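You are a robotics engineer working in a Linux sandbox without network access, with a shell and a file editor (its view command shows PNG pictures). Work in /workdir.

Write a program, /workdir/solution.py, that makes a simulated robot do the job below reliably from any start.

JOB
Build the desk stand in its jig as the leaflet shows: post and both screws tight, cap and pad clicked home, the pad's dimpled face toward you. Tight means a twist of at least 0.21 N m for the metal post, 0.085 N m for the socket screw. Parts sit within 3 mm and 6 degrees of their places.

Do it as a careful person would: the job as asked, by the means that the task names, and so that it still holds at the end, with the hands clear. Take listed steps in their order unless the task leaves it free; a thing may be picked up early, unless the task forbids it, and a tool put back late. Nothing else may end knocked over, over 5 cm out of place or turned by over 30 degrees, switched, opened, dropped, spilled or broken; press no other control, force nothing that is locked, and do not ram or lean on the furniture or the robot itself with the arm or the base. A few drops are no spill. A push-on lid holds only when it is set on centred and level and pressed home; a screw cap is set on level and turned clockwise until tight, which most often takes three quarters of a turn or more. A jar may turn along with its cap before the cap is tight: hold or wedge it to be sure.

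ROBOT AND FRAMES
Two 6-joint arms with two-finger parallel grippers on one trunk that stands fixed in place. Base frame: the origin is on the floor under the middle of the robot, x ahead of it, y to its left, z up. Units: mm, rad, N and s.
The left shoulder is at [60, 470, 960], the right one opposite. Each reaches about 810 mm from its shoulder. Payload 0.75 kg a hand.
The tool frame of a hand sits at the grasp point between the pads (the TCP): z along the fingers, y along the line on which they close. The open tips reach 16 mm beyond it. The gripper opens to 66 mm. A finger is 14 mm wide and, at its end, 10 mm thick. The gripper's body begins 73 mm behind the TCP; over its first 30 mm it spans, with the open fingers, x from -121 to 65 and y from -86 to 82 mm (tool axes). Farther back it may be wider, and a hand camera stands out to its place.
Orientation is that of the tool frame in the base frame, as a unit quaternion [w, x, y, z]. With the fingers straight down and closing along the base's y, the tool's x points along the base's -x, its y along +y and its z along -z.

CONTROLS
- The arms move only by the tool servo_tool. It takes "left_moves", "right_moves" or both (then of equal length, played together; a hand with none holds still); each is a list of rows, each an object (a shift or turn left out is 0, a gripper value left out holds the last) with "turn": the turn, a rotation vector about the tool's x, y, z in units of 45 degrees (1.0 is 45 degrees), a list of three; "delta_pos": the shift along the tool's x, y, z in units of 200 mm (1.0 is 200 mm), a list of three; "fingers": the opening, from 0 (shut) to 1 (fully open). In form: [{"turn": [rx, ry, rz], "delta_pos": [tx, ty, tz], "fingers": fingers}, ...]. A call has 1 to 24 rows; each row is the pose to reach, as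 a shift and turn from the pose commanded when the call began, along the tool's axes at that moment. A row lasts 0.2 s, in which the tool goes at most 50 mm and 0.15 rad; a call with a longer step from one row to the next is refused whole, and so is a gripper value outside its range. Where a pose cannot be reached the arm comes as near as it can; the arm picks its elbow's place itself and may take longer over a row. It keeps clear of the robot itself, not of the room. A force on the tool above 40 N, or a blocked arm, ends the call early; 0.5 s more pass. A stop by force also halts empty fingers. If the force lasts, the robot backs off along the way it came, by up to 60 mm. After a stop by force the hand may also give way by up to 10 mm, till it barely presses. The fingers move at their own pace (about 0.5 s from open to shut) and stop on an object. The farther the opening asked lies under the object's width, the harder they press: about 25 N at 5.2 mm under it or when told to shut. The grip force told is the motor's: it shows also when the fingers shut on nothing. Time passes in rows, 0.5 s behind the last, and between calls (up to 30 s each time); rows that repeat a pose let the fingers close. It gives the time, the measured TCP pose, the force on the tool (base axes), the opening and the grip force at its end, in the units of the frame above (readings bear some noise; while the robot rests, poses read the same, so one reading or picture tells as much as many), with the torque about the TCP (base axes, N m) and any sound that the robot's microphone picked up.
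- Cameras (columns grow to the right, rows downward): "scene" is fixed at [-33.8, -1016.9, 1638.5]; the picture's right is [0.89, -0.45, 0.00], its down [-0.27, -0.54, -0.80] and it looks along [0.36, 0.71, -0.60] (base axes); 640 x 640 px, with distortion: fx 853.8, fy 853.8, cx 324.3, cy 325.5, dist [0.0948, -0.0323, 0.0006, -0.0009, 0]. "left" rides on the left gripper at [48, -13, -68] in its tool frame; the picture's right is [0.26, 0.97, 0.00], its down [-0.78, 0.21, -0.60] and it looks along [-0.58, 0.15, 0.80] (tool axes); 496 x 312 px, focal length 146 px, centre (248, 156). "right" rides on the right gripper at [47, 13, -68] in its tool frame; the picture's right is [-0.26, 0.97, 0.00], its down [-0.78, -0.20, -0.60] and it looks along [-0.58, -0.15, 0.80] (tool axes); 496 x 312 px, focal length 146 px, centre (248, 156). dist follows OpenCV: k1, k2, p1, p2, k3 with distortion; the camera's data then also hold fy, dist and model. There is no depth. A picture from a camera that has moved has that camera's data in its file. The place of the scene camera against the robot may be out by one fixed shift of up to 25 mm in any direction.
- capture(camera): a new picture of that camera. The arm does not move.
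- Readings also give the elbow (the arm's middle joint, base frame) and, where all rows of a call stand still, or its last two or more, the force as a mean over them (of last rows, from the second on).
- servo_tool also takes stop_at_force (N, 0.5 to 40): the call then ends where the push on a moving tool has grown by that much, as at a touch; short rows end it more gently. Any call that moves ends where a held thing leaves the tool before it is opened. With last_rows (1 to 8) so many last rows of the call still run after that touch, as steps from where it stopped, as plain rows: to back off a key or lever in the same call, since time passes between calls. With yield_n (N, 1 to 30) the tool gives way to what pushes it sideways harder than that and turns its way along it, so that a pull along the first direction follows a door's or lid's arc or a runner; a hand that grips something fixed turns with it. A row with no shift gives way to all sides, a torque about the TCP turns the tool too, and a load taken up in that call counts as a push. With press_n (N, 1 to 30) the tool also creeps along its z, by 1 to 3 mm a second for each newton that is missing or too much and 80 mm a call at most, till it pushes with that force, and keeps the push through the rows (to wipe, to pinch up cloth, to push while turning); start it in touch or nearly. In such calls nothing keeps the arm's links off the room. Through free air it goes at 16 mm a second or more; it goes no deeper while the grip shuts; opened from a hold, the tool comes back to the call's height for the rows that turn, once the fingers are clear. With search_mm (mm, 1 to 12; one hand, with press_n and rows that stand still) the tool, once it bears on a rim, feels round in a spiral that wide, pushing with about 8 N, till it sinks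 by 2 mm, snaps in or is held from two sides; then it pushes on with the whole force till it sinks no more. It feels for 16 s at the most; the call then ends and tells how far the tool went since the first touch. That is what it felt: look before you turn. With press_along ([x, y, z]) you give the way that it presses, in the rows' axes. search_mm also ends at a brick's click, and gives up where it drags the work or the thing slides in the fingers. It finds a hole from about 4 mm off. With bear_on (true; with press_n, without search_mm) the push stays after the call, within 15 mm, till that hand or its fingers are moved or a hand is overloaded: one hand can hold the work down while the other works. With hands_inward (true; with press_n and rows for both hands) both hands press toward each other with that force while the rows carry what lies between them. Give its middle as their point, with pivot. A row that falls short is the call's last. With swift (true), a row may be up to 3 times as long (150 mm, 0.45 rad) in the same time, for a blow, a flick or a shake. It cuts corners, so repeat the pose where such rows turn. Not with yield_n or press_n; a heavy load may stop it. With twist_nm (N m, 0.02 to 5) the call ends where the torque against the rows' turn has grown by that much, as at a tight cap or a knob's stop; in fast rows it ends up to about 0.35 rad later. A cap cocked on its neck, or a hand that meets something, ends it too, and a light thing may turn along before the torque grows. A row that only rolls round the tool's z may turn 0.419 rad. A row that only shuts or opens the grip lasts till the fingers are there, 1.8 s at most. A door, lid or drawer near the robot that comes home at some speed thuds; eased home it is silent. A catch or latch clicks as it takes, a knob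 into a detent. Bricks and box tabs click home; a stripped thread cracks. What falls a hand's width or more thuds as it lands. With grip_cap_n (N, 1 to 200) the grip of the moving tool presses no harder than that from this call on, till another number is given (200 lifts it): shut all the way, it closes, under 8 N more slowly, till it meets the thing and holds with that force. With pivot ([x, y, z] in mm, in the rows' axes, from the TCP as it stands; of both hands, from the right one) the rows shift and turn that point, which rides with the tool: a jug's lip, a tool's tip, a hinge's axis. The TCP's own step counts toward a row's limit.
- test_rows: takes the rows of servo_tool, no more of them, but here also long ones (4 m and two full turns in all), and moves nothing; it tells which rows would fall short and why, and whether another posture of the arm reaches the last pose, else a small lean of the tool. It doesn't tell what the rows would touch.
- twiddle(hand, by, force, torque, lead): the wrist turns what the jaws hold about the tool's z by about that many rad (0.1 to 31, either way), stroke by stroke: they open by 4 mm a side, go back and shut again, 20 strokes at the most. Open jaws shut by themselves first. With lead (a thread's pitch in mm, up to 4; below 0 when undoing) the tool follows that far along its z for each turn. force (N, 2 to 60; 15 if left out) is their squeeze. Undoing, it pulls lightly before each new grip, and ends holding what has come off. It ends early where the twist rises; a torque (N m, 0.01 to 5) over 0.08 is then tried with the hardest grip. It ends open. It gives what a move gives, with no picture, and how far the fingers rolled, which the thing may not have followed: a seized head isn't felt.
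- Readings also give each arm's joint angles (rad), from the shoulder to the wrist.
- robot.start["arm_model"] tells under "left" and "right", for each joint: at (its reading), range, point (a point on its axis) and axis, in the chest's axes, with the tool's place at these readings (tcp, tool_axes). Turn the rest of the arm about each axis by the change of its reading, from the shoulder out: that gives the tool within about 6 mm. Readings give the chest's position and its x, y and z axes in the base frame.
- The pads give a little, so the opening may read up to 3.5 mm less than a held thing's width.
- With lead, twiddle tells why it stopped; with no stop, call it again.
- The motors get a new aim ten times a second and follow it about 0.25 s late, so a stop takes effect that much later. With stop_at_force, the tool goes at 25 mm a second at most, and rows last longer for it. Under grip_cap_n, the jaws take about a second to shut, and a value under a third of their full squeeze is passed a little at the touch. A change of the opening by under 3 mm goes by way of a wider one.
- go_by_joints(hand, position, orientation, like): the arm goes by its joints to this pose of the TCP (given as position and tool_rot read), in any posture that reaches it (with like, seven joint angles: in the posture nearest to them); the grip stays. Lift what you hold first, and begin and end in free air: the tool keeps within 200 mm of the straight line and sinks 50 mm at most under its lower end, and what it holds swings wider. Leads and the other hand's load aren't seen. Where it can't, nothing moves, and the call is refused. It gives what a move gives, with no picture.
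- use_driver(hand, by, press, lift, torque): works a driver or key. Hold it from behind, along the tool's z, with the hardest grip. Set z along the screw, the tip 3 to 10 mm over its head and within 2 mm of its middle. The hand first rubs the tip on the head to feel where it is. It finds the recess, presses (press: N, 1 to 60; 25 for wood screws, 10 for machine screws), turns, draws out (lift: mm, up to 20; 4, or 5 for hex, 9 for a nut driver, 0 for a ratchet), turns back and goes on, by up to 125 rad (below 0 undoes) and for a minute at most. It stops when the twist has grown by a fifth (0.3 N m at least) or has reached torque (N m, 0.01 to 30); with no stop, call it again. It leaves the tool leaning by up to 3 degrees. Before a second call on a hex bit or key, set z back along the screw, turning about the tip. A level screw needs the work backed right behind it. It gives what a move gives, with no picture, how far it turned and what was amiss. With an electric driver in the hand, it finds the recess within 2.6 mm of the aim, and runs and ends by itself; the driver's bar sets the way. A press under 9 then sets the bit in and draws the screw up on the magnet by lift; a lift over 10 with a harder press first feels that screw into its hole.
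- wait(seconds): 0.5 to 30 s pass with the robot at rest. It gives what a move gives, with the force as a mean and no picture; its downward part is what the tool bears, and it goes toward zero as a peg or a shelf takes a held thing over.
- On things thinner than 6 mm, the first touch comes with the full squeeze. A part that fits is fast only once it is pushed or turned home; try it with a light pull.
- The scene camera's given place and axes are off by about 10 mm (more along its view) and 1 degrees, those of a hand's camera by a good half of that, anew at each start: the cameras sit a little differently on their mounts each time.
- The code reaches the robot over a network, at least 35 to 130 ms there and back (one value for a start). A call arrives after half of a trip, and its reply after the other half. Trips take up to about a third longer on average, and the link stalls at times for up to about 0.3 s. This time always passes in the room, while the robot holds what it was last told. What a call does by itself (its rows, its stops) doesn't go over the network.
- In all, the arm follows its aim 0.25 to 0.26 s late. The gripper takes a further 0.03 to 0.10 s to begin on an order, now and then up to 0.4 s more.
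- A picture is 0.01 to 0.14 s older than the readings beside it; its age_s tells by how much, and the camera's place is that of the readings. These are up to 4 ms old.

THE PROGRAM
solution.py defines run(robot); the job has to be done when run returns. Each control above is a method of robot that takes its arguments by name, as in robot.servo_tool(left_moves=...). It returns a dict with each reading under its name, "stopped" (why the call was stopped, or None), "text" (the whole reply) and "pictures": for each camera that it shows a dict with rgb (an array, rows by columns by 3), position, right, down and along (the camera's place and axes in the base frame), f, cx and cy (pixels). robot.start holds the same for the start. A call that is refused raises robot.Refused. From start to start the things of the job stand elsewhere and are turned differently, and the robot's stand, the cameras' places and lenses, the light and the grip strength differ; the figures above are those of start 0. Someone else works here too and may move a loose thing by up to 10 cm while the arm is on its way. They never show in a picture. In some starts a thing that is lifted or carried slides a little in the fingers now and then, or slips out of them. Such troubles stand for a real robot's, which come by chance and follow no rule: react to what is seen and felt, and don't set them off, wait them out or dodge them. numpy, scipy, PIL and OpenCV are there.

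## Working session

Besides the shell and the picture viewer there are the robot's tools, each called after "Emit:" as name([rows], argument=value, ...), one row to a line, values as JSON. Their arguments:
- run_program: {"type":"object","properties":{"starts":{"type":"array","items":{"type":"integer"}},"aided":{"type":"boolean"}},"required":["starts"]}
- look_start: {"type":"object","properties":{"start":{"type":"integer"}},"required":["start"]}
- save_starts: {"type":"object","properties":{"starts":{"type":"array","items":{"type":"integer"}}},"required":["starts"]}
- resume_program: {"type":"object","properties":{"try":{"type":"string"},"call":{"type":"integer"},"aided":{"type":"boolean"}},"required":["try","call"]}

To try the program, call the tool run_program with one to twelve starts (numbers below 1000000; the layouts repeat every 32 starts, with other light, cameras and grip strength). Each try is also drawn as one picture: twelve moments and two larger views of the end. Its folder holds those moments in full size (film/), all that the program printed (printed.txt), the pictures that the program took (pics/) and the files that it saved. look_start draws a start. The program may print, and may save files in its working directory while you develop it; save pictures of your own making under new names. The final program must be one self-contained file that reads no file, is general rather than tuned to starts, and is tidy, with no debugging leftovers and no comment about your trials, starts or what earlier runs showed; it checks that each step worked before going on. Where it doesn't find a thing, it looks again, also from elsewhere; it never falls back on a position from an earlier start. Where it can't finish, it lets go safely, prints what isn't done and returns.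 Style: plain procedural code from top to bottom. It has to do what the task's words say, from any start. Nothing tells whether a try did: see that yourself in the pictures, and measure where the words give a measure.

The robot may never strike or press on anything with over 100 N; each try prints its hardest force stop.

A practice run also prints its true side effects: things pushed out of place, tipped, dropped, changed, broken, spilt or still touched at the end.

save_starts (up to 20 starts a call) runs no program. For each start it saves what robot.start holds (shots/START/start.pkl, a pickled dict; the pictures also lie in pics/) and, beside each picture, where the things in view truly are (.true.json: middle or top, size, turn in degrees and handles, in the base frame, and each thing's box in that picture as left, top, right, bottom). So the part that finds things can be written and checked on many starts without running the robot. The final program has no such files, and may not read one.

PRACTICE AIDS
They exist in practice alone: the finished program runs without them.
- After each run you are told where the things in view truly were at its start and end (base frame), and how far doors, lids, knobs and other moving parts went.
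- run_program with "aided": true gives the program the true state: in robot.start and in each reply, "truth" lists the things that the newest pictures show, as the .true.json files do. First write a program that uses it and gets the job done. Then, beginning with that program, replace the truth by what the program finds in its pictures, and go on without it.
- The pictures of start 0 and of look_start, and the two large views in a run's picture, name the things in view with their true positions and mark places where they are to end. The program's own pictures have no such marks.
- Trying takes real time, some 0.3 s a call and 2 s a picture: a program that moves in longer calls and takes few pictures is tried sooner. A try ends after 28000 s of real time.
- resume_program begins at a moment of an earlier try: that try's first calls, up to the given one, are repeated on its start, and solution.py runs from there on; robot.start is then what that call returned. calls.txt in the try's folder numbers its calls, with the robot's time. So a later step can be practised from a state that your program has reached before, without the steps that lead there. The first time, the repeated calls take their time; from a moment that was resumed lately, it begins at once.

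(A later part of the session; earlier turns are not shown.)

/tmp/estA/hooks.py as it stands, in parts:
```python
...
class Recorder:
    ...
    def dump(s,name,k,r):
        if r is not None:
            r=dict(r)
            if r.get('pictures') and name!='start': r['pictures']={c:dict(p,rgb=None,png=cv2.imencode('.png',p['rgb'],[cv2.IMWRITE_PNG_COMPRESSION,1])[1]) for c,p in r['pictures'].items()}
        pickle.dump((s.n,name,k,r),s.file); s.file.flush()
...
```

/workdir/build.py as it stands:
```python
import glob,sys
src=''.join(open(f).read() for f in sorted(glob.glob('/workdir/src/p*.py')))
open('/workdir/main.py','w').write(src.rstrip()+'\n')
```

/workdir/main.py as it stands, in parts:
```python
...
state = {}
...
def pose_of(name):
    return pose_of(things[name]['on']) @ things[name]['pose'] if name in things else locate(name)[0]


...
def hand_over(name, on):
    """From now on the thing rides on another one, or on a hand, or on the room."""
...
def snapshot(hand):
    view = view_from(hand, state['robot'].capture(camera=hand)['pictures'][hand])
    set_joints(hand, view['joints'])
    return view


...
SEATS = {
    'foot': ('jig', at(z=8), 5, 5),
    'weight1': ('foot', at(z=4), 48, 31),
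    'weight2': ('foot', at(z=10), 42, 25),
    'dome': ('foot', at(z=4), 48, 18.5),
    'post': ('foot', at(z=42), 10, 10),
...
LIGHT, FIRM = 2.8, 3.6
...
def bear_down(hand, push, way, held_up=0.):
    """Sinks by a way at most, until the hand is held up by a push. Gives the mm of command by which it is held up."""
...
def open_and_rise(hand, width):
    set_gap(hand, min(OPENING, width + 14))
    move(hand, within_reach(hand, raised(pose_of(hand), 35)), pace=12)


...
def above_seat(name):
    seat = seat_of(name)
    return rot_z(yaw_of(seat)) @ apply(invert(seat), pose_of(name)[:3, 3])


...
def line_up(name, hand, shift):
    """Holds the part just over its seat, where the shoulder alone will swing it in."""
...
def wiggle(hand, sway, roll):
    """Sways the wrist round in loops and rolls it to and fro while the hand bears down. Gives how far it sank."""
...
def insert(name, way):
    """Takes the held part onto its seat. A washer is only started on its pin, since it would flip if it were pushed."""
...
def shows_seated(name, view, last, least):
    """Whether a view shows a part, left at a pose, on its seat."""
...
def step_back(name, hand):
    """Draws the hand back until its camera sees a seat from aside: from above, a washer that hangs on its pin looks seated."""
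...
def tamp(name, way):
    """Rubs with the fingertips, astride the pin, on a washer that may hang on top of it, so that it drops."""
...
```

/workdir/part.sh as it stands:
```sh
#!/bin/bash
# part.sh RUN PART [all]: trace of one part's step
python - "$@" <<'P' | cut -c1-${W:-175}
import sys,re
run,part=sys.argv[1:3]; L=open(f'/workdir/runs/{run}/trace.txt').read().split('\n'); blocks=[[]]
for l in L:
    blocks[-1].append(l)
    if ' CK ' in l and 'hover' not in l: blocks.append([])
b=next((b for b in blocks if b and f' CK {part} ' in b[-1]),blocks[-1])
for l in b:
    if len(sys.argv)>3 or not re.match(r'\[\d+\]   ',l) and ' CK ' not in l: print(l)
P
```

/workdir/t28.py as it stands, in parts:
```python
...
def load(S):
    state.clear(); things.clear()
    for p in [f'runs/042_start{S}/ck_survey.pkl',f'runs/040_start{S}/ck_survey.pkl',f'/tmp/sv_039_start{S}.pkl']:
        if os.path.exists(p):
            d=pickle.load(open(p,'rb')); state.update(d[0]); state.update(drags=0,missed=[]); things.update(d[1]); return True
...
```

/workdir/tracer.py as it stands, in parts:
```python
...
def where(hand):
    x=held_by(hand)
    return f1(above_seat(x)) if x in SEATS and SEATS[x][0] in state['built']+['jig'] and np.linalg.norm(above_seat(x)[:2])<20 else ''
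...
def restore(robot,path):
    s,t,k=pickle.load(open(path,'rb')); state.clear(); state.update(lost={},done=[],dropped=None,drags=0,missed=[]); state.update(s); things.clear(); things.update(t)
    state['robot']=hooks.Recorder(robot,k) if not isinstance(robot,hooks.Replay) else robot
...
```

```bash
cd /workdir; cat tracer.py; cat hooks.py; cat sol_short.py; cat t27.py
```

```text
"""dev only: tracing and checkpoints"""
import os,pickle,cv2,numpy as np,main as M,hooks,dbg,sys,time
from main import *
np.set_printoptions(suppress=True,precision=2,linewidth=220)
VERB={'out':False}
LOG={}
CAP={'end':1e9,'all':2900,'part':520,'troubles':8}
class Enough(BaseException): pass
def n(): return state['robot'].n
def log(*a,end='\n'):
    if 'f' not in LOG: LOG['f']=open('trace.txt','w')
    print(*a,end=end,file=LOG['f'],flush=True)
    if VERB['out']: print(*a,end=end)
def note(*a): log(f"[{n()}]",*a)
def say(*a): print(f"[{n()}]",*a,flush=True); note('##',*a) if not VERB['out'] else None
def f1(v): return '('+' '.join('%.1f'%x for x in v)+')'
last={}
T0=time.time()
def where(hand):
    x=held_by(hand)
    return f1(above_seat(x)) if x in SEATS and SEATS[x][0] in state['built']+['jig'] and np.linalg.norm(above_seat(x)[:2])<20 else ''
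def true(name):
    c=[(P,t) for k,P,t in dbg.true_poses(state['robot'].truth or []) if k==kind_of(name)]
    if not c or name not in things: return ''
    E=pose_of(name); P,t=min(c,key=lambda c:np.linalg.norm(c[0][:3,3]-E[:3,3]))
    return 'est%s err%s tilt %d%s'%(E[:3,3].round().astype(int),f1(E[:3,3]-P[:3,3]),t,'' if kind_of(name) in ROUND else ' yaw %.0f/%.0f'%(yaw_of(E)/DEG,yaw_of(P)/DEG))
def wrap_fn(name):
    def deco(f):
        g=getattr(M,name); setattr(M,name,lambda *a,**k: f(g,*a,**k))
    return deco
@wrap_fn('snapshot')
def _(g,hand):
    last['view']=g(hand); return last['view']
@wrap_fn('track')
def _(g,view,name,least=.25):
    r=g(view,name,least)
    if r and least<1: last.setdefault('sup',{})[name]=r['support']
    if r and least>1: last.setdefault('try',[]).append(r['support'])
    return r
@wrap_fn('track_all')
def _(g,view,name):
    last['sup']={}; s=g(view,name); hand=view['hand']
    t=' '.join(f"{a}:{b:.2f}" for a,b in last['sup'].items() if a==name or b<.25); last['s']=s
    x=held_by(hand)
    if x: T=things[x]['pose']; t+=f" in{f1(T[:3,3])} lean{f1(pose_of(x)[:2,2]/DEG)} {where(hand)}"
    tr=last.pop('try',[])
    if len(tr)==2 and tr[1]>=tr[0]+.05: note('SLID %.2f>%.2f'%tuple(tr),t,true(name))
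    else: note('  look',hand[0],t)
    return s
@wrap_fn('order')
def _(g,control,**k):
    if state['reply']['time']>CAP['end']: raise Enough('time')
    try: r=g(control,**k)
    except BaseException as e:
        note('order',control,repr(e)[:150],state['reply'].get('heard')); raise
    if r['stopped'] or r.get('heard'):
        h=k.get('hand') or ('left' if 'left_moves' in k else 'right')
        note(control,(r['stopped'] or '')[:70],r.get('heard') or '','F',r[h+'_force'],'gap',r[h+'_finger_gap'],where(h))
    return r
@wrap_fn('settle')
def _(g,hand,goal,spot,*a,**k):
    n0=n(); r=g(hand,goal,spot,*a,**k)
    if not VERB['out']: note('  settle',(n()-n0)//3,f1(-miss_of(hand,goal,spot)),'trim',f1(state['trim'][hand]),'stretch %.0f'%stretch(hand,goal))
    return r
@wrap_fn('sink')
def _(g,hand,d):
    r=g(hand,d); log('s%.0f:%.1f'%(d,r),end=' '); return r
@wrap_fn('wiggle')
def _(g,hand,a,b):
    w=where(hand); r=g(hand,a,b); note(w,'wiggle %.1f: %.1f'%(a,r),where(hand)); return r
@wrap_fn('line_up')
def _(g,name,hand,shift):
    w=where(hand); g(name,hand,shift); note(w,'lined',where(hand),'play',f1(state['play']/DEG*10))
@wrap_fn('glide')
def _(g,hand,*a):
    g(hand,*a); note('glide',where(hand))
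@wrap_fn('wind_up')
def _(g,hand,torque,*a):
    last['tw']=[]; z=pose_of(hand)[:3,3]; r=g(hand,torque,*a); note('wind_up %.3f'%torque,r,' '.join('%.0f'%(100*x) for x in last.pop('tw')),'d'+f1(pose_of(hand)[:3,3]-z),'gap',gap_of(hand),tru('socke','arm c')); return r
@wrap_fn('stroke')
def _(g,name,hand):
    p=things[name]; log('ahead %.1f lat %.1f turned %.1f'%(p['ahead'],apply(invert(pose_of('jig')),pose_of(name)[:3,3])[1],p['turned']),end=' '); return g(name,hand)
@wrap_fn('twist_on')
def _(g,*a):
    r=g(*a); last.get('tw',[]).append(r); return r
def tru(*keys): return [(t['name'][:3],[int(c) for c in t['centre']],t['tilt'],int(t['yaw'])) for t in state['robot'].truth or [] if t['name'][:5] in keys and t['centre'][2]>800]
@wrap_fn('roll_to')
def _(g,hand,aim,roll,pace):
    q=roll_of(hand); z=pose_of(hand)[:3,3]; F=state['reply'][hand+'_gripper_force']; r=g(hand,aim,roll,pace)
    if roll>q: note('stroke %.2f gap %.1f F %.0f d%s z %.1f M %.2f'%(roll_of(hand)-q,gap_of(hand),F,f1(pose_of(hand)[:3,3]-z),z[2]-16.5,twist_on(hand)),tru('socke','arm c') or tru('metal'))
    return r
@wrap_fn('plan_carry')
def _(g,name,*a):
    way=g(name,*a); state['width']=way['width']; spot=way['spot']
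    note('PLAN',name,way['hand'],'cost %.1f'%way['cost'],'tilt',round(np.arccos(-way['grip'][2,2])/DEG),'w',way['width'],'LYING'*is_lying(pose_of(name)),'' if spot is None else 'relay %s%s'%(spot[:2,3].round(),' lying'*is_lying(spot))); return way
@wrap_fn('backing')
def _(g,name,pose,views,*a):
    r=g(name,pose,views,*a)
    if 'bk' in last: last['bk'].append(r)
    return r
@wrap_fn('seen_close')
def _(g,name,guesses,*a):
    last['bk']=[]; r=g(name,guesses,*a); note('seen_close',name,r,guesses[0][:3,3].round(),' '.join('%.0f'%(100*x) for x in last.pop('bk')),'LYING'*(r and is_lying(pose_of(name))),true(name)); shot('close_'+name); return r
@wrap_fn('shows_seated')
def _(g,name,*a):
    r=g(name,*a); note('shows_seated',name,r,'%.2f lie%s'%(last['sup'].get(name,0),f1(to_twist(invert(seat_of(name))@pose_of(name))/[1,1,1,DEG,DEG,DEG])),true(name)); shot('seated_'+name); return r
@wrap_fn('pin')
def _(g,name,spot,base,*a):
    w=where(things[name]['on']) if things[name]['on'] in HANDS else ''
    g(name,spot,base,*a)
    if base[:3]=='cup' and w: note('touch',w,where(things[name]['on']))
@wrap_fn('feed')
def _(g,hand):
    g(hand); note('feed',where(hand))
@wrap_fn('grasp')
def _(g,name,way):
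    state['width']=way['width']; g(name,way); note('grasp',name,way['hand'],'gap',gap_of(way['hand']),'F',state['reply'][way['hand']+'_gripper_force'])
@wrap_fn('approach')
def _(g,name,way,*a):
    r=g(name,way,*a); note('approach',name,r,'%.2f'%last['s'],true(name)); return r
for fn in ('pick','bring','set_down','let_go','tighten','enter','lower','press_home','find_again','centre','tamp','insert'):
    def f(g,name,*a,fn=fn):
        r=g(name,*a); h=[x for x in HANDS if held_by(x)]
        note(fn,name,'' if r is None else r,(where(h[0])+' gap %.1f'%gap_of(h[0])) if h else '',true(name))
        if fn in('bring','set_down','pick'): shot(fn+'_'+name)
        if fn=='bring': state['way']=a[0]; save(name+'_hover')
        return r
    wrap_fn(fn)(f)
@wrap_fn('drag_rack')
def _(g,k):
    g(k); say('DRAGGED',k,true('pad'),true('rack')); shot('drag')
@wrap_fn('persist')
def _(g,step,*a):
    CAP['end']=min(CAP['all'],state['reply']['time']+CAP['part']*(1.5 if a and a[0] in THREADS else 1))
    if step is M.secure and M.clicks_due()<=0: return
    r=g(step,*a); save(a[0] if a else step.__name__+(state['built'][-1] if step is M.secure else '')); return r
def save(tag):
    pickle.dump(({k:v for k,v in state.items() if k!='robot'},dict(things),n()),open(f'ck_{tag}.pkl','wb')); note('CK',tag,'%.0f %.0f'%(state['reply']['time'],time.time()-T0))
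def restore(robot,path):
    s,t,k=pickle.load(open(path,'rb')); state.clear(); state.update(lost={},done=[],dropped=None,drags=0,missed=[]); state.update(s); things.clear(); things.update(t)
    state['robot']=hooks.Recorder(robot,k) if not isinstance(robot,hooks.Replay) else robot
def shot(tag,crop=(130,0,370,190)):
    if 'view' in last and not os.environ.get('NOSHOT'): cv2.imwrite(f'o_{n():04d}_{tag}.jpg',dbg.overlay(last['view'],crop=crop,S=3)[...,::-1])
_print=print
def _p(*a,**k):
    note('!!',*a); _print(f'[{n()}]',*a,**k); CAP['troubles']-=1
    if CAP['troubles']<=0: raise Enough('troubles')
def guard(f,*a):
    try: f(*a)
    except Enough as e: note('!! ENOUGH',e); _print('enough',e,n(),len(state['done']))
M.print=_p
"""dev only: records calls, replays them offline"""
import pickle, os, json, cv2, numpy as np
from PIL import Image
class Refused(Exception): pass
class Recorder:
    def __init__(s,robot,first=0):
        s.robot=robot; s.start=robot.start; s.Refused=robot.Refused; s.n=first; s.file=open('log.pkl','wb'); s.truth=robot.start.get('truth')
        s.dump('start',{},robot.start)
    def dump(s,name,k,r):
        if r is not None:
            r=dict(r)
            if r.get('pictures') and name!='start': r['pictures']={c:dict(p,rgb=None,png=cv2.imencode('.png',p['rgb'],[cv2.IMWRITE_PNG_COMPRESSION,1])[1]) for c,p in r['pictures'].items()}
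        pickle.dump((s.n,name,k,r),s.file); s.file.flush()
    def __getattr__(s,name):
        def call(**k):
            s.n+=1
            try: r=getattr(s.robot,name)(**k)
            except s.Refused as e:
                s.dump(name,k,{'refused':str(e)}); raise
            if r.get('truth'): s.truth=r['truth']
            s.dump(name,k,r); return r
        return call
def read_log(folder):
    out=[]
    with open(folder+'/log.pkl','rb') as f:
        while True:
            try: out.append(pickle.load(f))
            except EOFError: return out
def with_rgb(folder,n,r):
    r=dict(r)
    if r.get('pictures'):
        r['pictures']={c:(p if p['rgb'] is not None else dict(p,rgb=cv2.imdecode(p['png'],1))) for c,p in r['pictures'].items()}
    return r
class Diverged(BaseException): pass
class Replay:
    Refused=Refused
    def __init__(s,folder,after=None):
        s.folder=folder; s.log=read_log(folder); s.start=s.log[0][3]; s.i=0; s.n=s.log[0][0]; s.truth=s.start.get('truth')
        if after is not None: s.i=[l[0] for l in s.log].index(after); s.n=after
    def __getattr__(s,name):
        def call(**k):
            s.i+=1
            if s.i>=len(s.log) or s.log[s.i][1]!=name: raise Diverged(s.n)
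            s.n,_,_,r=s.log[s.i]
            if 'refused' in r: raise Refused(r['refused'])
            if r.get('truth'): s.truth=r['truth']
            return with_rgb(s.folder,s.n,r)
        return call
import sys,os,resource; os.environ['OPENBLAS_NUM_THREADS']='1'; sys.path.insert(0,'/workdir')
import main as M, hooks, numpy as np
import tracer as tr
from main import state,things,HANDS,DEG
def nylon(name,v):
    M.SQUEEZE['nylon']=(3,6,10)[v%3]; M.GRIPS['nylon'][0]=(0,(-7,-3)[v//3],24,M.ALL_ROUND,0); M.grips_of.cache_clear()
    spot=M.free_spots(name)[2]
    way=M.cheapest(name,[dict(M.best_way(name,M.efforts(name,M.resting(name)),M.efforts(name,M.raised(s,10))),spot=M.raised(s,7 if v<3 else 3)) for s in M.free_spots(name)])
    M.approach(name,way); M.pick(name,way); a=tr.true(name); g=M.gap_of(way['hand']); F=state['reply'][way['hand']+'_gripper_force']
    M.travel(way['hand'],M.within_reach(way['hand'],M.raised(way['spot'],25)@M.at(yaw=way['turn'])@M.invert(things[name]['pose']))); M.look_at_load(way['hand']); tr.shot('nylon')
    tr.note('NYLON',M.SQUEEZE['nylon'],M.GRIPS['nylon'][0][1],'tilt',round(np.arccos(-way['grip'][2,2])/DEG),'gap',g,'F',F,a,'|',tr.true(name),'%.2f'%tr.last['s'])
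    M.set_down(name,way); M.put_loose(name,M.grounded(name,M.pose_of(name))); M.look(way['hand'],name)
def flat(name):
    M.SQUEEZE['nylon']=6
    way=M.cheapest(name,[M.best_way(name,M.efforts(name,M.resting(name)))])
    M.approach(name,way); M.pick(name,way); tr.note('FLAT',tr.true(name),M.gap_of(way['hand'])); M.set_down(name,state['origin'])
def drop(name):
    M.lose(name,False); M.find_again(name)
    way=M.cheapest(name,[M.best_way(name,M.efforts(name,M.resting(name)))]); h=way['hand']
    M.approach(name,way); M.pick(name,way)
    T=M.pose_of(h); s=-1 if T[2,2]>-.9 else 1
    M.move(h,M.within_reach(h,M.raised(T,-12)@M.frame(M.rot_y(s*.4)))); M.set_gap(h,40); M.lose(name,True); M.open_and_rise(h,40)
def raising(name):
    for _ in range(3):
        M.take(name,aside=True)
        if not M.is_lying(M.pose_of(name)): break
    M.lose(name,False); M.find_again(name); tr.note('RAISED',M.is_lying(M.pose_of(name)),tr.true(name))
def attempt(f,*a):
    tr.CAP['end']=min(state['reply']['time']+330,800)
    try: f(*a)
    except (RuntimeError,state['robot'].Refused) as e:
        tr.note('!! FAIL',f.__name__,e); print(f.__name__,e)
        try: M.back_off()
        except RuntimeError: pass
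def run(robot):
    S=int(os.getcwd().split('start')[-1]) if 'start' in os.getcwd() else 0
    def f():
        R=hooks.Recorder(robot); M.begin(R)
        for hand in HANDS: M.seat_camera(M.view_from(hand,robot.start['pictures'][hand]))
        if 'start' in os.getcwd(): M.persist(M.survey)
        else:
            import pickle; s,t=pickle.load(open('/tmp/sv_039_start0.pkl','rb')); state.update(s); things.update(t); state['reply']['time']=0
        tr.note('RSS',resource.getrusage(0).ru_maxrss/1000)
        for k in (0,1): attempt(nylon,'nylon%d'%(k+1),(2*S+k)%6)
        if S%3==0 and 'nylon2' in things: attempt(flat,'nylon2')
        attempt(drop,'screw1'); attempt(raising,'screw1')
    tr.guard(f)
from t28 import *
def fixmat():
    for name in NAMES[len(FIXTURES):]:
        if name in things and things[name]['on'] is None:
            cells = (apply(pose_of(name), OUTLINE[kind_of(name)])[:, :2] - BENCH[::2]) / CELL
            cv2.fillConvexPoly(state['mat'], cv2.convexHull(cells[:, ::-1].round().astype(np.int32)), 1)
def carry(name,aside=False):
    s=''; w={'cost':0}
    while state['drags']<2 and is_hemmed_in(name): things['rack']['pose']=pose_of('rack')@at(y=-DRAG); state['drags']+=1; s+='(DRAG)'
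    if name=='pad' and state['drags']>1: things['rack']['pose']=pose_of('rack')@at(y=DRAG); s+='(BACK)'
    try:
        for attempt in range(4):
            w=plan_carry(name,attempt>2,aside); T=grip_pose(name,w)
            s+='%s%.0f/%.0f'%(w['hand'][0],w['cost'],np.arccos(-T[2,2])/DEG)
            r=grip_room(name,w['hand'],[T],w['width']+8,25)[0]
            if r<3: s+='[%.0f]'%r
            if w['spot'] is None: break
            s+='>'; put_loose(name,w['spot']@at(yaw=w['turn']))
            if aside: break
    except RuntimeError as e: s+='FAIL'
    return [name+':'+s] if '>' in s or 'FAIL' in s or '(' in s or '[' in s or w['cost']>9 else []
for S in map(int,sys.argv[1:]):
    load(S); state['dragged']=False; fixmat(); out=[]; t=time.time()
    for name in SCREWS:
        if name in things:
            x, y, _ = apply(invert(pose_of('jig')), pose_of(name)[:3, 3])
            if np.hypot(x, y) < 68 or (0 < x < 200 and abs(y) < 50): out+=['aside']+carry(name,True)
    for name in SEATS:
        if name not in things: out.append(name+':?')
        else: out+=carry(name)
        put(name,SEATS[name][0],invert(pose_of(SEATS[name][0]))@seat_of(name),spread(.1,.1,.1,.1)); state['built'].append(name)
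    print(S,' '.join(out),'%.0fs'%(time.time()-t),flush=True)
```

```bash
cd /workdir; sed -n 1,321p src/p1_geometry.py
```

```text
"""Builds the desk stand of the leaflet in its jig.

The hand cameras are matched against edge models of the parts. One Kalman filter holds the
errors of both arms and the pose of every thing, so a held part and its seat are always
known against each other. Lengths are in mm, angles in rad, poses are 4 x 4 matrices.
"""
import functools
import itertools

import cv2
import numpy as np
from scipy.spatial.transform import Rotation

# ---------------------------------------------------------------- poses

DEG = np.pi / 180
UP = np.array([0., 0., 1.])
DOWN = np.diag([-1., 1., -1.])
FREE = 1e4


def frame(R=np.eye(3), p=(0, 0, 0)):
    T = np.eye(4)
    T[:3, :3], T[:3, 3] = R, p
    return T


def rot_y(a):
    c, s = np.cos(a), np.sin(a)
    return np.array([[c, 0, s], [0, 1, 0], [-s, 0, c]])


def rot_z(a):
    c, s = np.cos(a), np.sin(a)
    return np.array([[c, -s, 0], [s, c, 0], [0, 0, 1]])


def at(x=0., y=0., z=0., yaw=0.):
    return frame(rot_z(yaw), (x, y, z))


def yaw_of(T):
    return np.arctan2(T[1, 0], T[0, 0])


def wrap(a):
    return (a + np.pi) % (2 * np.pi) - np.pi


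def invert(T):
    return frame(T[:3, :3].T, -T[:3, 3] @ T[:3, :3])


def apply(T, points):
    return points @ T[:3, :3].T + T[:3, 3]


def from_twist(d):
    return frame(Rotation.from_rotvec(d[3:]).as_matrix(), d[:3])


def to_twist(T):
    return np.r_[T[:3, 3], Rotation.from_matrix(T[:3, :3]).as_rotvec()]


def adjoint(T):
    A = np.zeros((6, 6))
    A[:3, :3] = A[3:, 3:] = T[:3, :3]
    A[:3, 3:] = np.cross(T[:3, 3], T[:3, :3].T).T
    return A


def spread(side, height, lean, turn):
    """Standard deviations of a pose: mm sideways, mm upward, degrees of lean and of turn."""
    return np.array([side, side, height, lean * DEG, lean * DEG, turn * DEG])


# ---------------------------------------------------------------- the robot

HANDS = ('left', 'right')
OTHER = {'left': 'right', 'right': 'left'}
SIDE = {'left': -1, 'right': 1}
SHOULDER = {'left': np.array([60., 470., 960.]), 'right': np.array([60., -470., 960.])}
UPPER_ARM, FOREARM, WRIST = np.array([59.55, 0., 299.95]), 300., 199.8
JOINT_LOW = np.array([-2.9, -1.7, 0.3, -2.9, 0.15, -2.9])
JOINT_HIGH = np.array([2.9, 1.17, 3.0, 2.9, 2.1, 2.9])
OPENING = 66.
MOUNT = {hand: frame(Rotation.from_matrix([[-.2560 * s, -.7750, -.5778], [.9667, -.2053 * s, -.1530 * s],
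                                           [0, -.5977, .8017]]).as_matrix(), (48, 12.9 * s, -67.6))
         for hand, s in SIDE.items()}
# A finger in tool axes, y counted outward from its gripping face: the hulls of its two halves, its clear edges.
FINGER_BLADE = np.array([[7.3, .2, 16.8], [.4, .1, 16.6], [-2.4, .7, 11.6], [9.7, 3.4, 13.9], [18.2, 21.2, -27.4],
                         [-23, 6.3, -46.4], [22, 7.4, -55], [-26, 7, -64], [22, 7, -62]])
FINGER_ROOT = np.array([[18.2, 21.2, -27.4], [20, 31, -36], [22, 41, -48], [22, 45, -60], [22, 7.4, -55], [0, 9, -62]])
FINGER_EDGES = np.array([[[7.3, .25, 16.77], [.43, .15, 16.55], [3, 1, 8]],
                         [[-2.37, .68, 11.63], [-22.96, 6.29, -46.42], [0, 2, 0]],
                         [[9.67, 3.39, 13.85], [18.15, 21.2, -27.43], [10, 4, -15]],
                         [[5.63, 3.61, -13.82], [10.53, 6.2, -39.86], [14, 5, -25]],
                         [[21.98, 7.41, -55.19], [.26, 9.52, -54.76], [10, 8, -62]],
                         [[13.7, 6.67, -45.32], [20.88, 7.58, -53.01], [22, 6, -42]]])


def chain(hand, q):
    """The tool's pose at joint angles q, each joint's axis and a point on it, and the links' directions."""
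    s, shoulder = SIDE[hand], SHOULDER[hand]
    R1 = rot_z(s * q[0]) @ rot_y(q[1])
    R3 = R1 @ rot_y(q[2]) @ rot_z(s * q[3])
    R5 = R3 @ rot_y(q[4]) @ rot_z(s * q[5])
    elbow = shoulder + R1 @ UPPER_ARM
    wrist = elbow + FOREARM * R3[:, 2]
    axes = np.array([s * UP, R1[:, 1], R1[:, 1], s * R3[:, 2], R3[:, 1], s * R5[:, 2]])
    points = np.array([shoulder, shoulder, elbow, wrist, wrist, wrist])
    links = np.array([(elbow - shoulder) / FOREARM, R3[:, 2], R5[:, 2], R5[:, 0]])
    return frame(R5, wrist + WRIST * R5[:, 2]), axes, points, links


def joints_for(hand, T):
    s, R = SIDE[hand], T[:3, :3]
    w = T[:3, 3] - WRIST * R[:, 2] - SHOULDER[hand]
    upper, crook = np.linalg.norm(UPPER_ARM), np.arctan2(UPPER_ARM[0], UPPER_ARM[2])
    bend = np.arccos(np.clip((w @ w - upper ** 2 - FOREARM ** 2) / (2 * upper * FOREARM), -1, 1))
    waist = np.arctan2(w[1], w[0])
    lean = np.arctan2(np.hypot(w[0], w[1]), w[2]) - np.arctan2(FOREARM * np.sin(bend), upper + FOREARM * np.cos(bend))
    M = (rot_z(waist) @ rot_y(lean + bend)).T @ R
    return np.array([s * waist, lean - crook, bend + crook, s * np.arctan2(M[1, 2], M[0, 2]),
                     np.arccos(np.clip(M[2, 2], -1, 1)), s * np.arctan2(M[2, 1], -M[2, 0])])


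def stretch(hand, T):
    return np.linalg.norm(T[:3, 3] - WRIST * T[:3, 2] - SHOULDER[hand])


# ---------------------------------------------------------------- the things

TABLE = 750.
DISC, BLOCK = 0, 1


def disc(x, y, z0, z1, radius, hole=0., rims=2):
    """A round solid. Both of its rims show as edges, or the upper one, or none."""
    return DISC, x, y, z0, z1, radius, hole, 0., rims


def block(x, y, z0, z1, length, width, yaw=0., rims=2):
    return BLOCK, x, y, z0, z1, length / 2, width / 2, yaw * DEG, rims


def tower(x, length, top):
    return [block(x, 0, 8, top, length, 33.6)] + [block(x, y, top, top + 5.5, length, 4.5) for y in (-14.55, 14.55)]


BOARD_POSTS = -107.5 + 43 * np.arange(6)
SHAPES = {
    'jig': [block(68, 0, 0, 8, 263, 122)] + tower(136.5, 28, 142) + tower(175.5, 20, 158.5)
    + [block(48.6 * np.cos(a * DEG), 48.6 * np.sin(a * DEG), 8, 12, 5.5, 24, a) for a in (45, 135, 225, 315)]
    + [block(x, -52.3, 8, 13, 6, 11) for x in (-9.4, 9.4)] + [block(0, -61, 8, 12, 30, 6, rims=0)]
    + [disc(x, y, 8, 12, 5.5, rims=0) for x in (-54, 190) for y in (-52, 52)],
    'tray': [block(0, 0, 0, 6, 165, 70, rims=1)] + [s for x in (-47.5, 47.5) for s in (disc(x, 0, 6, 16, 13), disc(x, 0, 16, 21, 6.5))],
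    'board': [block(0, -1, 0, 6, 250, 60, rims=1)] + [disc(x, 0, 6, 16, 7.5) for x in BOARD_POSTS[:4]]
    + [disc(x, 0, 16, 21, 5.3) for x in BOARD_POSTS[:2]] + [disc(x, 0, 6, 17, 8.2, 3.7) for x in BOARD_POSTS[4:]],
    'rack': [block(0, -35, 0, 6, 180, 125, rims=1), block(-4, -65, 6, 23, 132, 54, rims=0)]
    + [block(x, 0, 6, 48, 12, 30, rims=0) for x in (-33, 33)],
    'foot': [disc(0, 0, 0, 3.5, 45), block(0, -50, 0, 3.5, 12, 14), disc(0, 0, 3.5, 34.5, 7.8), disc(0, 0, 34.5, 52, 3.6)],
    'weight': [disc(0, 0, 0, 6, 28, 8.3)],
    'dome': [disc(0, 0, 0, 4, 45), disc(0, 0, 4, 14, 38, rims=0), disc(0, 0, 14, 24, 26, rims=0),
             disc(0, 0, 24, 33, 19.5, 7.9)],
    'post': [disc(0, 0, 0, 81, 16), disc(0, 0, 81, 111, 10.6)],
    'sleeve': [disc(0, 0, 0, 80, 20, 17.2)],
    'collar': [disc(0, 0, 0, 19, 21, 11.9), block(30, 0, 0, 12, 30, 17.4), disc(50, 0, 0, 12, 12), disc(50, 0, 12, 30.5, 5.1, 3.2)],
    'cap': [disc(0, 0, 0, 11, 19.6), disc(0, 0, 11, 15, 12, rims=0)],
    'nylon': [disc(0, 0, 0, 2, 12, 5.8)],
    'arm': [disc(0, 0, 0, 13.3, 12, 6), block(40, 0, 0, 13.3, 66, 17.5), block(80.3, 0, 0, 13.3, 17.4, 24), disc(89, 0, 0, 13.3, 12),
            disc(89, 0, 13.3, 32, 5.1, 3.2)],
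    'cup': [disc(0, 0, 0, 5.4, 11, 3.2)],
    'screw': [disc(0, 0, 0, 12, 3), disc(0, 0, 12, 18, 4.8, 2.7)],
    'holder': [disc(0, 0, 0, 13.3, 12, 6), block(15, 0, 0, 13.3, 14, 17.5), block(34, 0, 0, 3, 24, 24), block(34, 0, 3, 32, 24, 17.5)],
    'pad': [block(0, 0, 19, 123, 86, 8), block(0, 0, 0, 19, 12, 4)],
}
# For keeping clear of them, the thin washers count as thick, and what overhangs reaches down to the table.
OBSTACLES = dict(SHAPES, nylon=[disc(0, 0, -10, 6, 12)], cup=[disc(0, 0, -10, 6, 11)],
                 **{kind: [solid[:3] + (-160,) + solid[4:] for solid in SHAPES[kind]] for kind in ('collar', 'arm', 'holder')})
# The leaflet and the wall behind it, from the leaflet's lower edge; the shear that sets the leaning leaflet upright.
LEAFLET, WALL = [block(0, 100, -5, 270, 422, 200)], [block(0, 245, -5, 600, 1600, 100)]
UPRIGHT = np.array([[1, 0, 0], [0, .88, 0], [0, -.47, 1]])
PLATFORM = [block(0, 0, 0, 880, 344, 2000)]
FORKS = {'arm': np.array([136.5, 0, 141.5]), 'holder': np.array([175.5, 0, 157.5])}
FIXTURES = ('jig', 'tray', 'board', 'rack')
SCREWS, CLICKED = ('screw1', 'screw2'), ('cap', 'pad')
ROUND = ('weight', 'dome', 'post', 'sleeve', 'cap', 'nylon', 'cup', 'screw')
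SMALL, STURDY = ('nylon', 'cup', 'screw'), ('foot', 'weight', 'dome', 'post', 'sleeve', 'collar', 'cap')
ASKEW = 5 * DEG
# How the parts lie that can fall over, with their middle over the origin.
LYING = {'post': frame(rot_y(90 * DEG), (-55.5, 0, 16)), 'sleeve': frame(rot_y(90 * DEG), (-40, 0, 20)),
         'screw': frame(rot_y(78 * DEG), (-8.8, 0, 2.5))}


def kind_of(name):
    return name.rstrip('12')


def is_lying(T):
    return bool(T[2, 2] < .7)


def edge_points(solids, eye, step):
    """Points and directions along the edges that the solids show to an eye."""
    points, ways, owners = [], [], []

    def line(a, b, owner):
        a, b = np.array(a, float), np.array(b, float)
        length = np.linalg.norm(b - a)
        n = int(length / step + .5)
        if n:
            points.append(a + np.outer((np.arange(n) + .5) / n, b - a))
            ways.append(np.tile((b - a) / length, (n, 1)))
            owners.append(np.full(n, owner))

    for owner, (form, x, y, z0, z1, a, b, yaw, rims) in enumerate(solids):
        levels = (z1, z0)[:rims]
        if rims and form == DISC:
            for r in (a, b) if b else (a,):
                t = np.linspace(0, 2 * np.pi, max(12, int(2 * np.pi * r / step)), endpoint=False)
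                for z in levels:
                    points.append(np.c_[x + r * np.cos(t), y + r * np.sin(t), np.full(len(t), z)])
                    ways.append(np.c_[-np.sin(t), np.cos(t), 0 * t])
                    owners.append(np.full(len(t), owner))
            away = np.hypot(eye[0] - x, eye[1] - y)
            for s in (-1, 1) if away > 1.05 * a else ():
                t = np.arctan2(eye[1] - y, eye[0] - x) + s * np.arccos(a / away)
                foot = x + a * np.cos(t), y + a * np.sin(t)
                line((*foot, z0), (*foot, z1), owner)
        elif rims:
            corners = np.array([[a, b], [-a, b], [-a, -b], [a, -b]]) @ rot_z(yaw)[:2, :2].T + [x, y]
            for i in range(4):
                line((*corners[i], z0), (*corners[i], z1), owner)
                for z in levels:
                    line((*corners[i], z), (*corners[i - 1], z), owner)
    points, ways, owners = np.vstack(points), np.vstack(ways), np.concatenate(owners)
    tops = np.array([s[4] for s in solids])[owners]
    keep = np.ones(len(points), bool)
    for k, solid in enumerate(solids):
        keep &= (owners == k) | (tops > solid[4] + .3) | (clearance([solid], points) > .05)
    return points[keep], ways[keep]


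def outline_of(solids, step=4.):
    """Points along all rims of the solids."""
    return edge_points([solid[:8] + (2,) for solid in solids], FREE * UP, step)[0]


def clearance(solids, points):
    """How far each point lies outside the solids (below zero: inside)."""
    nearest = np.full(points.shape[:-1], FREE)
    for form, x, y, z0, z1, a, b, yaw, _ in solids:
        p = points[..., :2] - [x, y]
        if form == DISC:
            r = np.hypot(p[..., 0], p[..., 1])
            side = np.maximum(r - a, b - r) if b else r - a
        else:
            side = (abs(p @ rot_z(yaw)[:2, :2]) - [a, b]).max(-1)
        nearest = np.minimum(nearest, np.maximum(side, np.maximum(z0 - points[..., 2], points[..., 2] - z1)))
    return nearest


def hidden(solids, points, eye, grow):
    """Which points the solids, grown a little, hide from an eye."""
    out = np.zeros(len(points), bool)
    sight = eye - points + 1e-9
    for form, x, y, z0, z1, a, b, yaw, _ in solids:
        u, v = (z0 - grow - points[:, 2]) / sight[:, 2], (z1 + grow - points[:, 2]) / sight[:, 2]
        enter, leave = np.maximum(np.minimum(u, v), 0), np.minimum(np.maximum(u, v), 1)
        p, d = points[:, :2] - [x, y], sight[:, :2]
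        if form == DISC:
            dd, pd = (d * d).sum(1), (p * d).sum(1)
            half = np.sqrt(np.maximum(pd * pd - dd * ((p * p).sum(1) - (a + grow) ** 2), 0))
            enter, leave = np.maximum(enter, (-pd - half) / dd), np.minimum(leave, (half - pd) / dd)
            hit = leave > enter
            if b:
                hit &= np.maximum(np.hypot(*(p + d * enter[:, None]).T), np.hypot(*(p + d * leave[:, None]).T)) > b - grow
        else:
            R, size = rot_z(yaw)[:2, :2], np.array([a, b]) + grow
            u, v = (-size - p @ R) / (d @ R), (size - p @ R) / (d @ R)
            hit = np.minimum(leave, np.maximum(u, v).min(1)) > np.maximum(enter, np.minimum(u, v).max(1))
        out |= hit
    return out


def extent(solids):
    """The middle and the radius of a ball round the solids."""
    ends = np.array([[x + sx * reach, y + sy * reach, z] for form, x, y, z0, z1, a, b, _, _ in solids
                     for reach in [np.hypot(a, b) if form == BLOCK else a]
                     for sx, sy in ((1, 0), (-1, 0), (0, 1), (0, -1)) for z in (z0, z1)])
    middle = (ends.min(0) + ends.max(0)) / 2
    return middle, np.linalg.norm(ends - middle, axis=1).max()


BALL = {kind: extent(solids) for kind, solids in SHAPES.items()}
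OUTLINE = {kind: outline_of(solids, max(4., BALL[kind][1] / 12)) for kind, solids in SHAPES.items()}


def middle_of(name, pose):
    return apply(pose, BALL[kind_of(name)][0])


def top_of(name, pose):
    return apply(pose, OUTLINE[kind_of(name)])[:, 2].max()


def levelled(name, pose):
    """The pose nearest to a given one in which a part stands or lies level."""
    if not is_lying(pose) or kind_of(name) not in LYING:
        return at(*pose[:3, 3], yaw_of(pose))
    lie = LYING[kind_of(name)]
    level = at(yaw=np.arctan2(pose[1, 2], pose[0, 2])) @ lie
    return at(*middle_of(name, pose) - middle_of(name, level)) @ level


def lean_of(name, pose):
    return np.arccos(min(1, pose[:3, 2] @ levelled(name, pose)[:3, 2]))
```

```bash
cd /workdir; ./part.sh 045_start7 nylon2 | cut -c1-220 | head -60; echo; cat runs/045_start7/calls.txt | sed -n '925,950p' | cut -c1-150; free -m
```

```text
[913] PLAN nylon2 right cost 6.9 tilt 30 w 24  
[917] approach nylon2 True 0.44 est[544  -5 766] err(-0.4 1.5 0.2) tilt 0
[926] grasp nylon2 right gap 22.9 F 6.3
[928] pick nylon2   gap 22.9 est[543  -5 793] err(-0.6 0.7 1.2) tilt 3
[932] bring nylon2  (0.1 1.2 29.5) gap 22.9 est[ 412 -182  935] err(-1.4 2.0 -0.2) tilt 2
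[957] (0.1 1.2 29.5) lined (-0.7 0.2 22.8) play (-0.4 -0.3 -0.3 1.2 0.3 -1.4)
s6:4.4 s3:3.0 [961] insert nylon2 1.3513510193344018 (-0.4 -0.3 15.5) gap 23.1 est[ 411 -183  921] err(-0.7 0.7 1.8) tilt 15
[964] shows_seated nylon2 True 0.42 lie(-0.9 0.9 4.5 -0.6 -0.5 0.2) est[ 413 -182  910] err(1.0 2.2 1.9) tilt 60
[965] shows_seated nylon2 False 0.24 lie(-0.0 0.0 0.0 -0.0 0.0 0.0) est[ 412 -183  905] err(0.2 1.2 -2.6) tilt 60
[967] shows_seated nylon2 True 0.44 lie(-1.2 1.2 2.0 -0.5 -0.2 0.0) est[ 413 -181  907] err(1.3 2.6 -0.6) tilt 60
[967] let_go nylon2 True  est[ 413 -181  907] err(1.3 2.6 -0.6) tilt 60

925 1216.5 s wait
926 1218.9 s servo_tool
927 1220.9 s servo_tool
928 1221.0 s capture
929 1226.2 s servo_tool
930 1226.3 s capture
931 1228.7 s servo_tool
932 1228.7 s capture
933 1230.2 s go_by_joints
934 1231.1 s go_by_joints
935 1232.2 s wait
936 1233.0 s go_by_joints
937 1233.8 s go_by_joints
938 1234.9 s wait
939 1235.0 s capture
940 1236.2 s go_by_joints
941 1237.1 s go_by_joints
942 1238.2 s wait
943 1239.0 s go_by_joints
944 1239.8 s go_by_joints
945 1240.9 s wait
946 1241.7 s go_by_joints
947 1242.5 s go_by_joints
948 1243.6 s wait
949 1243.7 s capture
950 1245.0 s go_by_joints
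               total        used        free      shared  buff/cache   available
Mem:            3987         418        3155          13         692        3568
Swap:              0           0           0
```

```bash
cd /workdir; python build.py; cat > sol_nyl.py <<'EOF'
import sys,os,json; os.environ['OPENBLAS_NUM_THREADS']='1'; sys.path.insert(0,'/workdir')
import main as M, hooks, numpy as np
import tracer as tr, dbg
from main import *
def tnow(hand):
    M.snapshot(hand)
    c=[t for t in state['robot'].truth or [] if 'nylon' in t['name']]
    c=[t for t in c if t['centre'][2]>898] or c
    return ' '.join('z%d/t%d'%(t['centre'][2],t['tilt']) for t in c), any(t['centre'][2]>911 for t in c)
def run(robot):
    V=json.load(open('/workdir/variants.json')); v=V.pop(0); json.dump(V,open('/workdir/variants.json','w'))
    tr.restore(robot,'/workdir/runs/045_start7/ck_nylon2_hover.pkl')
    name='nylon2'; way=state['way']; hand=way['hand']; out=[str(v)]
    def say(t):
        s,h=tnow(hand); out.append(t+':'+s); return h
    import importlib; X=importlib.import_module('xnyl')
    try:
        X.go(name,way,v,say,out)
    except RuntimeError as e: out.append('ERR '+str(e))
    open('/workdir/nyl_results.txt','a').write(os.path.basename(os.getcwd())+' '+' | '.join(out)+'\n')
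EOF
cat > xnyl.py <<'EOF'
import main as M, numpy as np, tracer as tr
from main import *
def go(name,way,v,say,out):
    hand=way['hand']
    M.line_up(name,hand,np.r_[v['s'],0])
    held=M.bear_down(hand, LIGHT, above_seat(name)[2] - SEATS[name][3] + 2.3)
    say('down %s h%.1f'%(tr.where(hand),held))
    if v['m']=='w':
        held-=M.wiggle(hand,v.get('a',5),0)
        say('wig %s'%tr.where(hand))
        held=M.bear_down(hand, LIGHT, above_seat(name)[2] - SEATS[name][3] + 3.5,held)
        say('down %s h%.1f'%(tr.where(hand),held))
    last=pose_of(name); hand_over(name,None); M.open_and_rise(hand,way['width']); M.step_back(name,hand)
    hang=say('free'); out.append('seen %s'%M.shows_seated(name,M.snapshot(hand),last,.3))
    for k in range(3):
        if not hang: break
        M.tamp(name,way); M.step_back(name,hand); hang=say('tamp'); out.append('seen %s'%M.shows_seated(name,M.snapshot(hand),last,.3))
EOF
python - <<'EOF'
import json
json.dump([dict(s=s,m=m) for s in ([0,0],[1.3,0],[-1.3,0],[0,1.3],[0,-1.3]) for m in 'bw'],open('/workdir/variants.json','w'))
EOF
cp sol_nyl.py solution.py; rm -f nyl_results.txt
(timeout 560 python t27.py 2 8 10 21 25 31 12 13 17 18 30 > o1.txt 2>&1 &)
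```

```text
(no output)
```

Emit:
resume_program(try="045_start7", call=932, aided=true)

```text
start 7: the program ran to its end; ended at 1255 s after 36 calls; force stops 0; side effects: none; picture: runs/046_start7/film.png
truly, at the start (base frame, mm): foot plate middle [389.0, 122.0, 776.0], turned -66.0 degrees; steel weight middle [515.0, 225.0, 769.0], turned -90.0 degrees; steel weight middle [515.0, 130.0, 769.0], turned -90.0 degrees; base dome middle [393.0, 259.0, 766.0], turned 74.0 degrees; grip sleeve middle [678.0, 235.0, 790.0], turned 163.0 degrees; arm collar middle [365.0, -419.0, 765.0], turned 81.0 degrees; swivel arm middle [432.0, -322.0, 766.0], turned -82.0 degrees; pad holder middle [563.0, -254.0, 766.0], turned -105.0 degrees; nylon washer middle [546.0, 36.0, 767.0], turned -89.0 degrees; brass cup washer middle [547.0, -50.0, 769.0], turned -89.0 degrees; nylon washer middle [546.0, -7.0, 767.0], turned -89.0 degrees; brass cup washer middle [548.0, -93.0, 769.0], turned -89.0 degrees; metal post middle [605.0, 235.0, 805.0], turned 22.0 degrees; post cap middle [371.0, -295.0, 757.0], turned 18.0 degrees; sample charging pad middle [579.0, -420.0, 820.0], turned -87.0 degrees; socket screw middle [472.0, -4.0, 767.0], turned 137.0 degrees
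truly, at the end (base frame, mm): foot plate middle [409.0, -45.0, 784.0], turned -90.0 degrees; steel weight middle [416.0, -45.0, 765.0], turned -119.0 degrees; steel weight middle [416.0, -45.0, 771.0], turned -119.0 degrees; base dome middle [415.0, -45.0, 778.0], turned 44.0 degrees; grip sleeve middle [415.0, -45.0, 835.0], turned 119.0 degrees; arm collar middle [415.0, -65.0, 892.0], turned -91.0 degrees; swivel arm middle [415.0, -139.0, 908.0], turned -90.0 degrees; pad holder middle [563.0, -254.0, 766.0], turned -105.0 degrees; brass cup washer middle [415.0, -91.0, 909.0], turned 152.0 degrees; nylon washer middle [415.0, -184.0, 907.0], turned -89.0 degrees; brass cup washer middle [546.0, -93.0, 769.0], turned -88.0 degrees; metal post middle [415.0, -45.0, 850.0], turned -29.0 degrees; post cap middle [416.0, -45.0, 905.0], turned 61.0 degrees; sample charging pad middle [579.0, -420.0, 820.0], turned -87.0 degrees; socket screw middle [472.0, -4.0, 767.0], turned 137.0 degrees; socket screw middle [576.0, -146.0, 765.0], turned 75.0 degrees
```

```bash
cd /workdir; cat nyl_results.txt; cat o1.txt
```

```text
046_start7 {'s': [0, 0], 'm': 'b'} | down (0.8 -0.5 14.7) h1.2:z923/t9 | free:z907/t1 | seen True
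2 aside screw2:r6/6> 27s
8 aside screw2:r6/0> arm:r12/24>r2/0 46s
10 aside screw2:r14/55[1]> nylon2:l14/36>r6/12[1] 31s
21 aside screw2:l6/0> collar:r13/42[2]>l3/0 45s
25 aside screw2:r8/36> screw2:l14/55>r2/0 25s
31 aside screw2:r7/12> screw1:(DRAG)r3/12 23s
12 aside screw1:r7/12> nylon1:r5/24[2] holder:(DRAG)r6/12 screw2:r6/24[3] 28s
13 aside screw1:r6/0> holder:(DRAG)r4/24 20s
17 screw2:r8/24[1] 18s
18 aside screw1:r7/24> holder:(DRAG)r5/24 screw2:l8/6>r3/12 26s
30 nylon2:l14/42>r6/12[1] holder:(DRAG)(DRAG)r14/55>r2/12 screw2:l9/18>r2/0 pad:(BACK)r1/0 69s
```

```bash
cd /workdir; python - <<'EOF'
import json
json.dump([dict(s=s,m='b') for s in ([1.5,0],[-1.5,0],[0,1.5],[0,-1.5])],open('/workdir/variants.json','w'))
EOF
```

```text
(no output)
```

Emit:
resume_program(try="045_start7", call=932, aided=true)

```text
start 7: the program ran to its end; ended at 1250 s after 30 calls; force stops 0; side effects: none; picture: runs/047_start7/film.png
truly, at the start (base frame, mm): foot plate middle [389.0, 122.0, 776.0], turned -66.0 degrees; steel weight middle [515.0, 225.0, 769.0], turned -90.0 degrees; steel weight middle [515.0, 130.0, 769.0], turned -90.0 degrees; base dome middle [393.0, 259.0, 766.0], turned 74.0 degrees; grip sleeve middle [678.0, 235.0, 790.0], turned 163.0 degrees; arm collar middle [365.0, -419.0, 765.0], turned 81.0 degrees; swivel arm middle [432.0, -322.0, 766.0], turned -82.0 degrees; pad holder middle [563.0, -254.0, 766.0], turned -105.0 degrees; nylon washer middle [546.0, 36.0, 767.0], turned -89.0 degrees; brass cup washer middle [547.0, -50.0, 769.0], turned -89.0 degrees; nylon washer middle [546.0, -7.0, 767.0], turned -89.0 degrees; brass cup washer middle [548.0, -93.0, 769.0], turned -89.0 degrees; metal post middle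 [605.0, 235.0, 805.0], turned 22.0 degrees; post cap middle [371.0, -295.0, 757.0], turned 18.0 degrees; sample charging pad middle [579.0, -420.0, 820.0], turned -87.0 degrees; socket screw middle [472.0, -4.0, 767.0], turned 137.0 degrees
truly, at the end (base frame, mm): foot plate middle [409.0, -45.0, 784.0], turned -90.0 degrees; base dome middle [415.0, -45.0, 778.0], turned 44.0 degrees; grip sleeve middle [415.0, -45.0, 835.0], turned 119.0 degrees; arm collar middle [415.0, -65.0, 892.0], turned -91.0 degrees; swivel arm middle [415.0, -140.0, 908.0], turned -90.0 degrees; pad holder middle [563.0, -254.0, 766.0], turned -105.0 degrees; brass cup washer middle [414.0, -92.0, 909.0], turned 151.0 degrees; nylon washer middle [415.0, -184.0, 907.0], turned -91.0 degrees; brass cup washer middle [546.0, -93.0, 769.0], turned -88.0 degrees; metal post middle [415.0, -45.0, 850.0], turned -29.0 degrees; post cap middle [416.0, -45.0, 905.0], turned 61.0 degrees; sample charging pad middle [579.0, -420.0, 820.0], turned -87.0 degrees; socket screw middle [472.0, -4.0, 767.0], turned 137.0 degrees; socket screw middle [576.0, -146.0, 765.0], turned 75.0 degrees; fastener board middle [545.0, -69.0, 761.0], turned -88.0 degrees; blue test lead middle [426.0, 470.0, 752.0]
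```

```bash
cd /workdir; cat nyl_results.txt
```

```text
046_start7 {'s': [0, 0], 'm': 'b'} | down (0.8 -0.5 14.7) h1.2:z923/t9 | free:z907/t1 | seen True
047_start7 {'s': [1.5, 0], 'm': 'b'} | down (0.8 -0.7 13.5) h-1.0:z922/t8 | free:z907/t1 | seen True
```

```bash
cd /workdir; python - <<'EOF'
import json
json.dump([dict(s=s,m='b') for s in ([-2,0],[0,2],[0,-2])],open('/workdir/variants.json','w'))
EOF
```

```text
(no output)
```

Emit:
resume_program(try="045_start7", call=932, aided=true)

```text
start 7: the program ran to its end; ended at 1250 s after 30 calls; force stops 0; side effects: none; picture: runs/048_start7/film.png
truly, at the start (base frame, mm): foot plate middle [389.0, 122.0, 776.0], turned -66.0 degrees; steel weight middle [515.0, 225.0, 769.0], turned -90.0 degrees; steel weight middle [515.0, 130.0, 769.0], turned -90.0 degrees; base dome middle [393.0, 259.0, 766.0], turned 74.0 degrees; grip sleeve middle [678.0, 235.0, 790.0], turned 163.0 degrees; arm collar middle [365.0, -419.0, 765.0], turned 81.0 degrees; swivel arm middle [432.0, -322.0, 766.0], turned -82.0 degrees; pad holder middle [563.0, -254.0, 766.0], turned -105.0 degrees; nylon washer middle [546.0, 36.0, 767.0], turned -89.0 degrees; brass cup washer middle [547.0, -50.0, 769.0], turned -89.0 degrees; nylon washer middle [546.0, -7.0, 767.0], turned -89.0 degrees; brass cup washer middle [548.0, -93.0, 769.0], turned -89.0 degrees; metal post middle [605.0, 235.0, 805.0], turned 22.0 degrees; post cap middle [371.0, -295.0, 757.0], turned 18.0 degrees; sample charging pad middle [579.0, -420.0, 820.0], turned -87.0 degrees; socket screw middle [472.0, -4.0, 767.0], turned 137.0 degrees
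truly, at the end (base frame, mm): foot plate middle [409.0, -45.0, 784.0], turned -90.0 degrees; base dome middle [415.0, -45.0, 778.0], turned 44.0 degrees; grip sleeve middle [415.0, -45.0, 835.0], turned 119.0 degrees; arm collar middle [415.0, -65.0, 892.0], turned -92.0 degrees; swivel arm middle [415.0, -139.0, 908.0], turned -90.0 degrees; pad holder middle [563.0, -254.0, 766.0], turned -105.0 degrees; brass cup washer middle [414.0, -91.0, 909.0], turned 152.0 degrees; nylon washer middle [385.0, -190.0, 759.0], turned -83.0 degrees; brass cup washer middle [546.0, -93.0, 769.0], turned -88.0 degrees; metal post middle [415.0, -45.0, 850.0], turned -29.0 degrees; post cap middle [416.0, -45.0, 905.0], turned 61.0 degrees; sample charging pad middle [579.0, -420.0, 820.0], turned -87.0 degrees; socket screw middle [472.0, -4.0, 767.0], turned 137.0 degrees; socket screw middle [576.0, -146.0, 765.0], turned 75.0 degrees; fastener board middle [545.0, -69.0, 761.0], turned -88.0 degrees; blue test lead middle [426.0, 470.0, 752.0]
```

Emit:
resume_program(try="045_start7", call=932, aided=true)

```text
start 7: the program ran to its end; ended at 1273 s after 46 calls; force stops 0; side effects: none; picture: runs/049_start7/film.png
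truly, at the start (base frame, mm): foot plate middle [389.0, 122.0, 776.0], turned -66.0 degrees; steel weight middle [515.0, 225.0, 769.0], turned -90.0 degrees; steel weight middle [515.0, 130.0, 769.0], turned -90.0 degrees; base dome middle [393.0, 259.0, 766.0], turned 74.0 degrees; grip sleeve middle [678.0, 235.0, 790.0], turned 163.0 degrees; arm collar middle [365.0, -419.0, 765.0], turned 81.0 degrees; swivel arm middle [432.0, -322.0, 766.0], turned -82.0 degrees; pad holder middle [563.0, -254.0, 766.0], turned -105.0 degrees; nylon washer middle [546.0, 36.0, 767.0], turned -89.0 degrees; brass cup washer middle [547.0, -50.0, 769.0], turned -89.0 degrees; nylon washer middle [546.0, -7.0, 767.0], turned -89.0 degrees; brass cup washer middle [548.0, -93.0, 769.0], turned -89.0 degrees; metal post middle [605.0, 235.0, 805.0], turned 22.0 degrees; post cap middle [371.0, -295.0, 757.0], turned 18.0 degrees; sample charging pad middle [579.0, -420.0, 820.0], turned -87.0 degrees; socket screw middle [472.0, -4.0, 767.0], turned 137.0 degrees
truly, at the end (base frame, mm): foot plate middle [409.0, -45.0, 784.0], turned -90.0 degrees; base dome middle [415.0, -45.0, 778.0], turned 44.0 degrees; grip sleeve middle [415.0, -45.0, 835.0], turned 118.0 degrees; arm collar middle [415.0, -65.0, 892.0], turned -91.0 degrees; swivel arm middle [415.0, -138.0, 908.0], turned -90.0 degrees; pad holder middle [563.0, -254.0, 766.0], turned -105.0 degrees; brass cup washer middle [417.0, -91.0, 909.0], turned 148.0 degrees; nylon washer middle [414.0, -183.0, 907.0], turned -83.0 degrees; brass cup washer middle [546.0, -93.0, 769.0], turned -88.0 degrees; post cap middle [415.0, -45.0, 905.0], turned 61.0 degrees; sample charging pad middle [579.0, -420.0, 820.0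], turned -87.0 degrees; socket screw middle [472.0, -4.0, 767.0], turned 137.0 degrees; socket screw middle [576.0, -146.0, 765.0], turned 75.0 degrees; fastener board middle [545.0, -69.0, 761.0], turned -88.0 degrees; blue test lead middle [426.0, 470.0, 752.0]; tool board middle [546.0, -422.0, 775.0], turned -87.0 degrees
```

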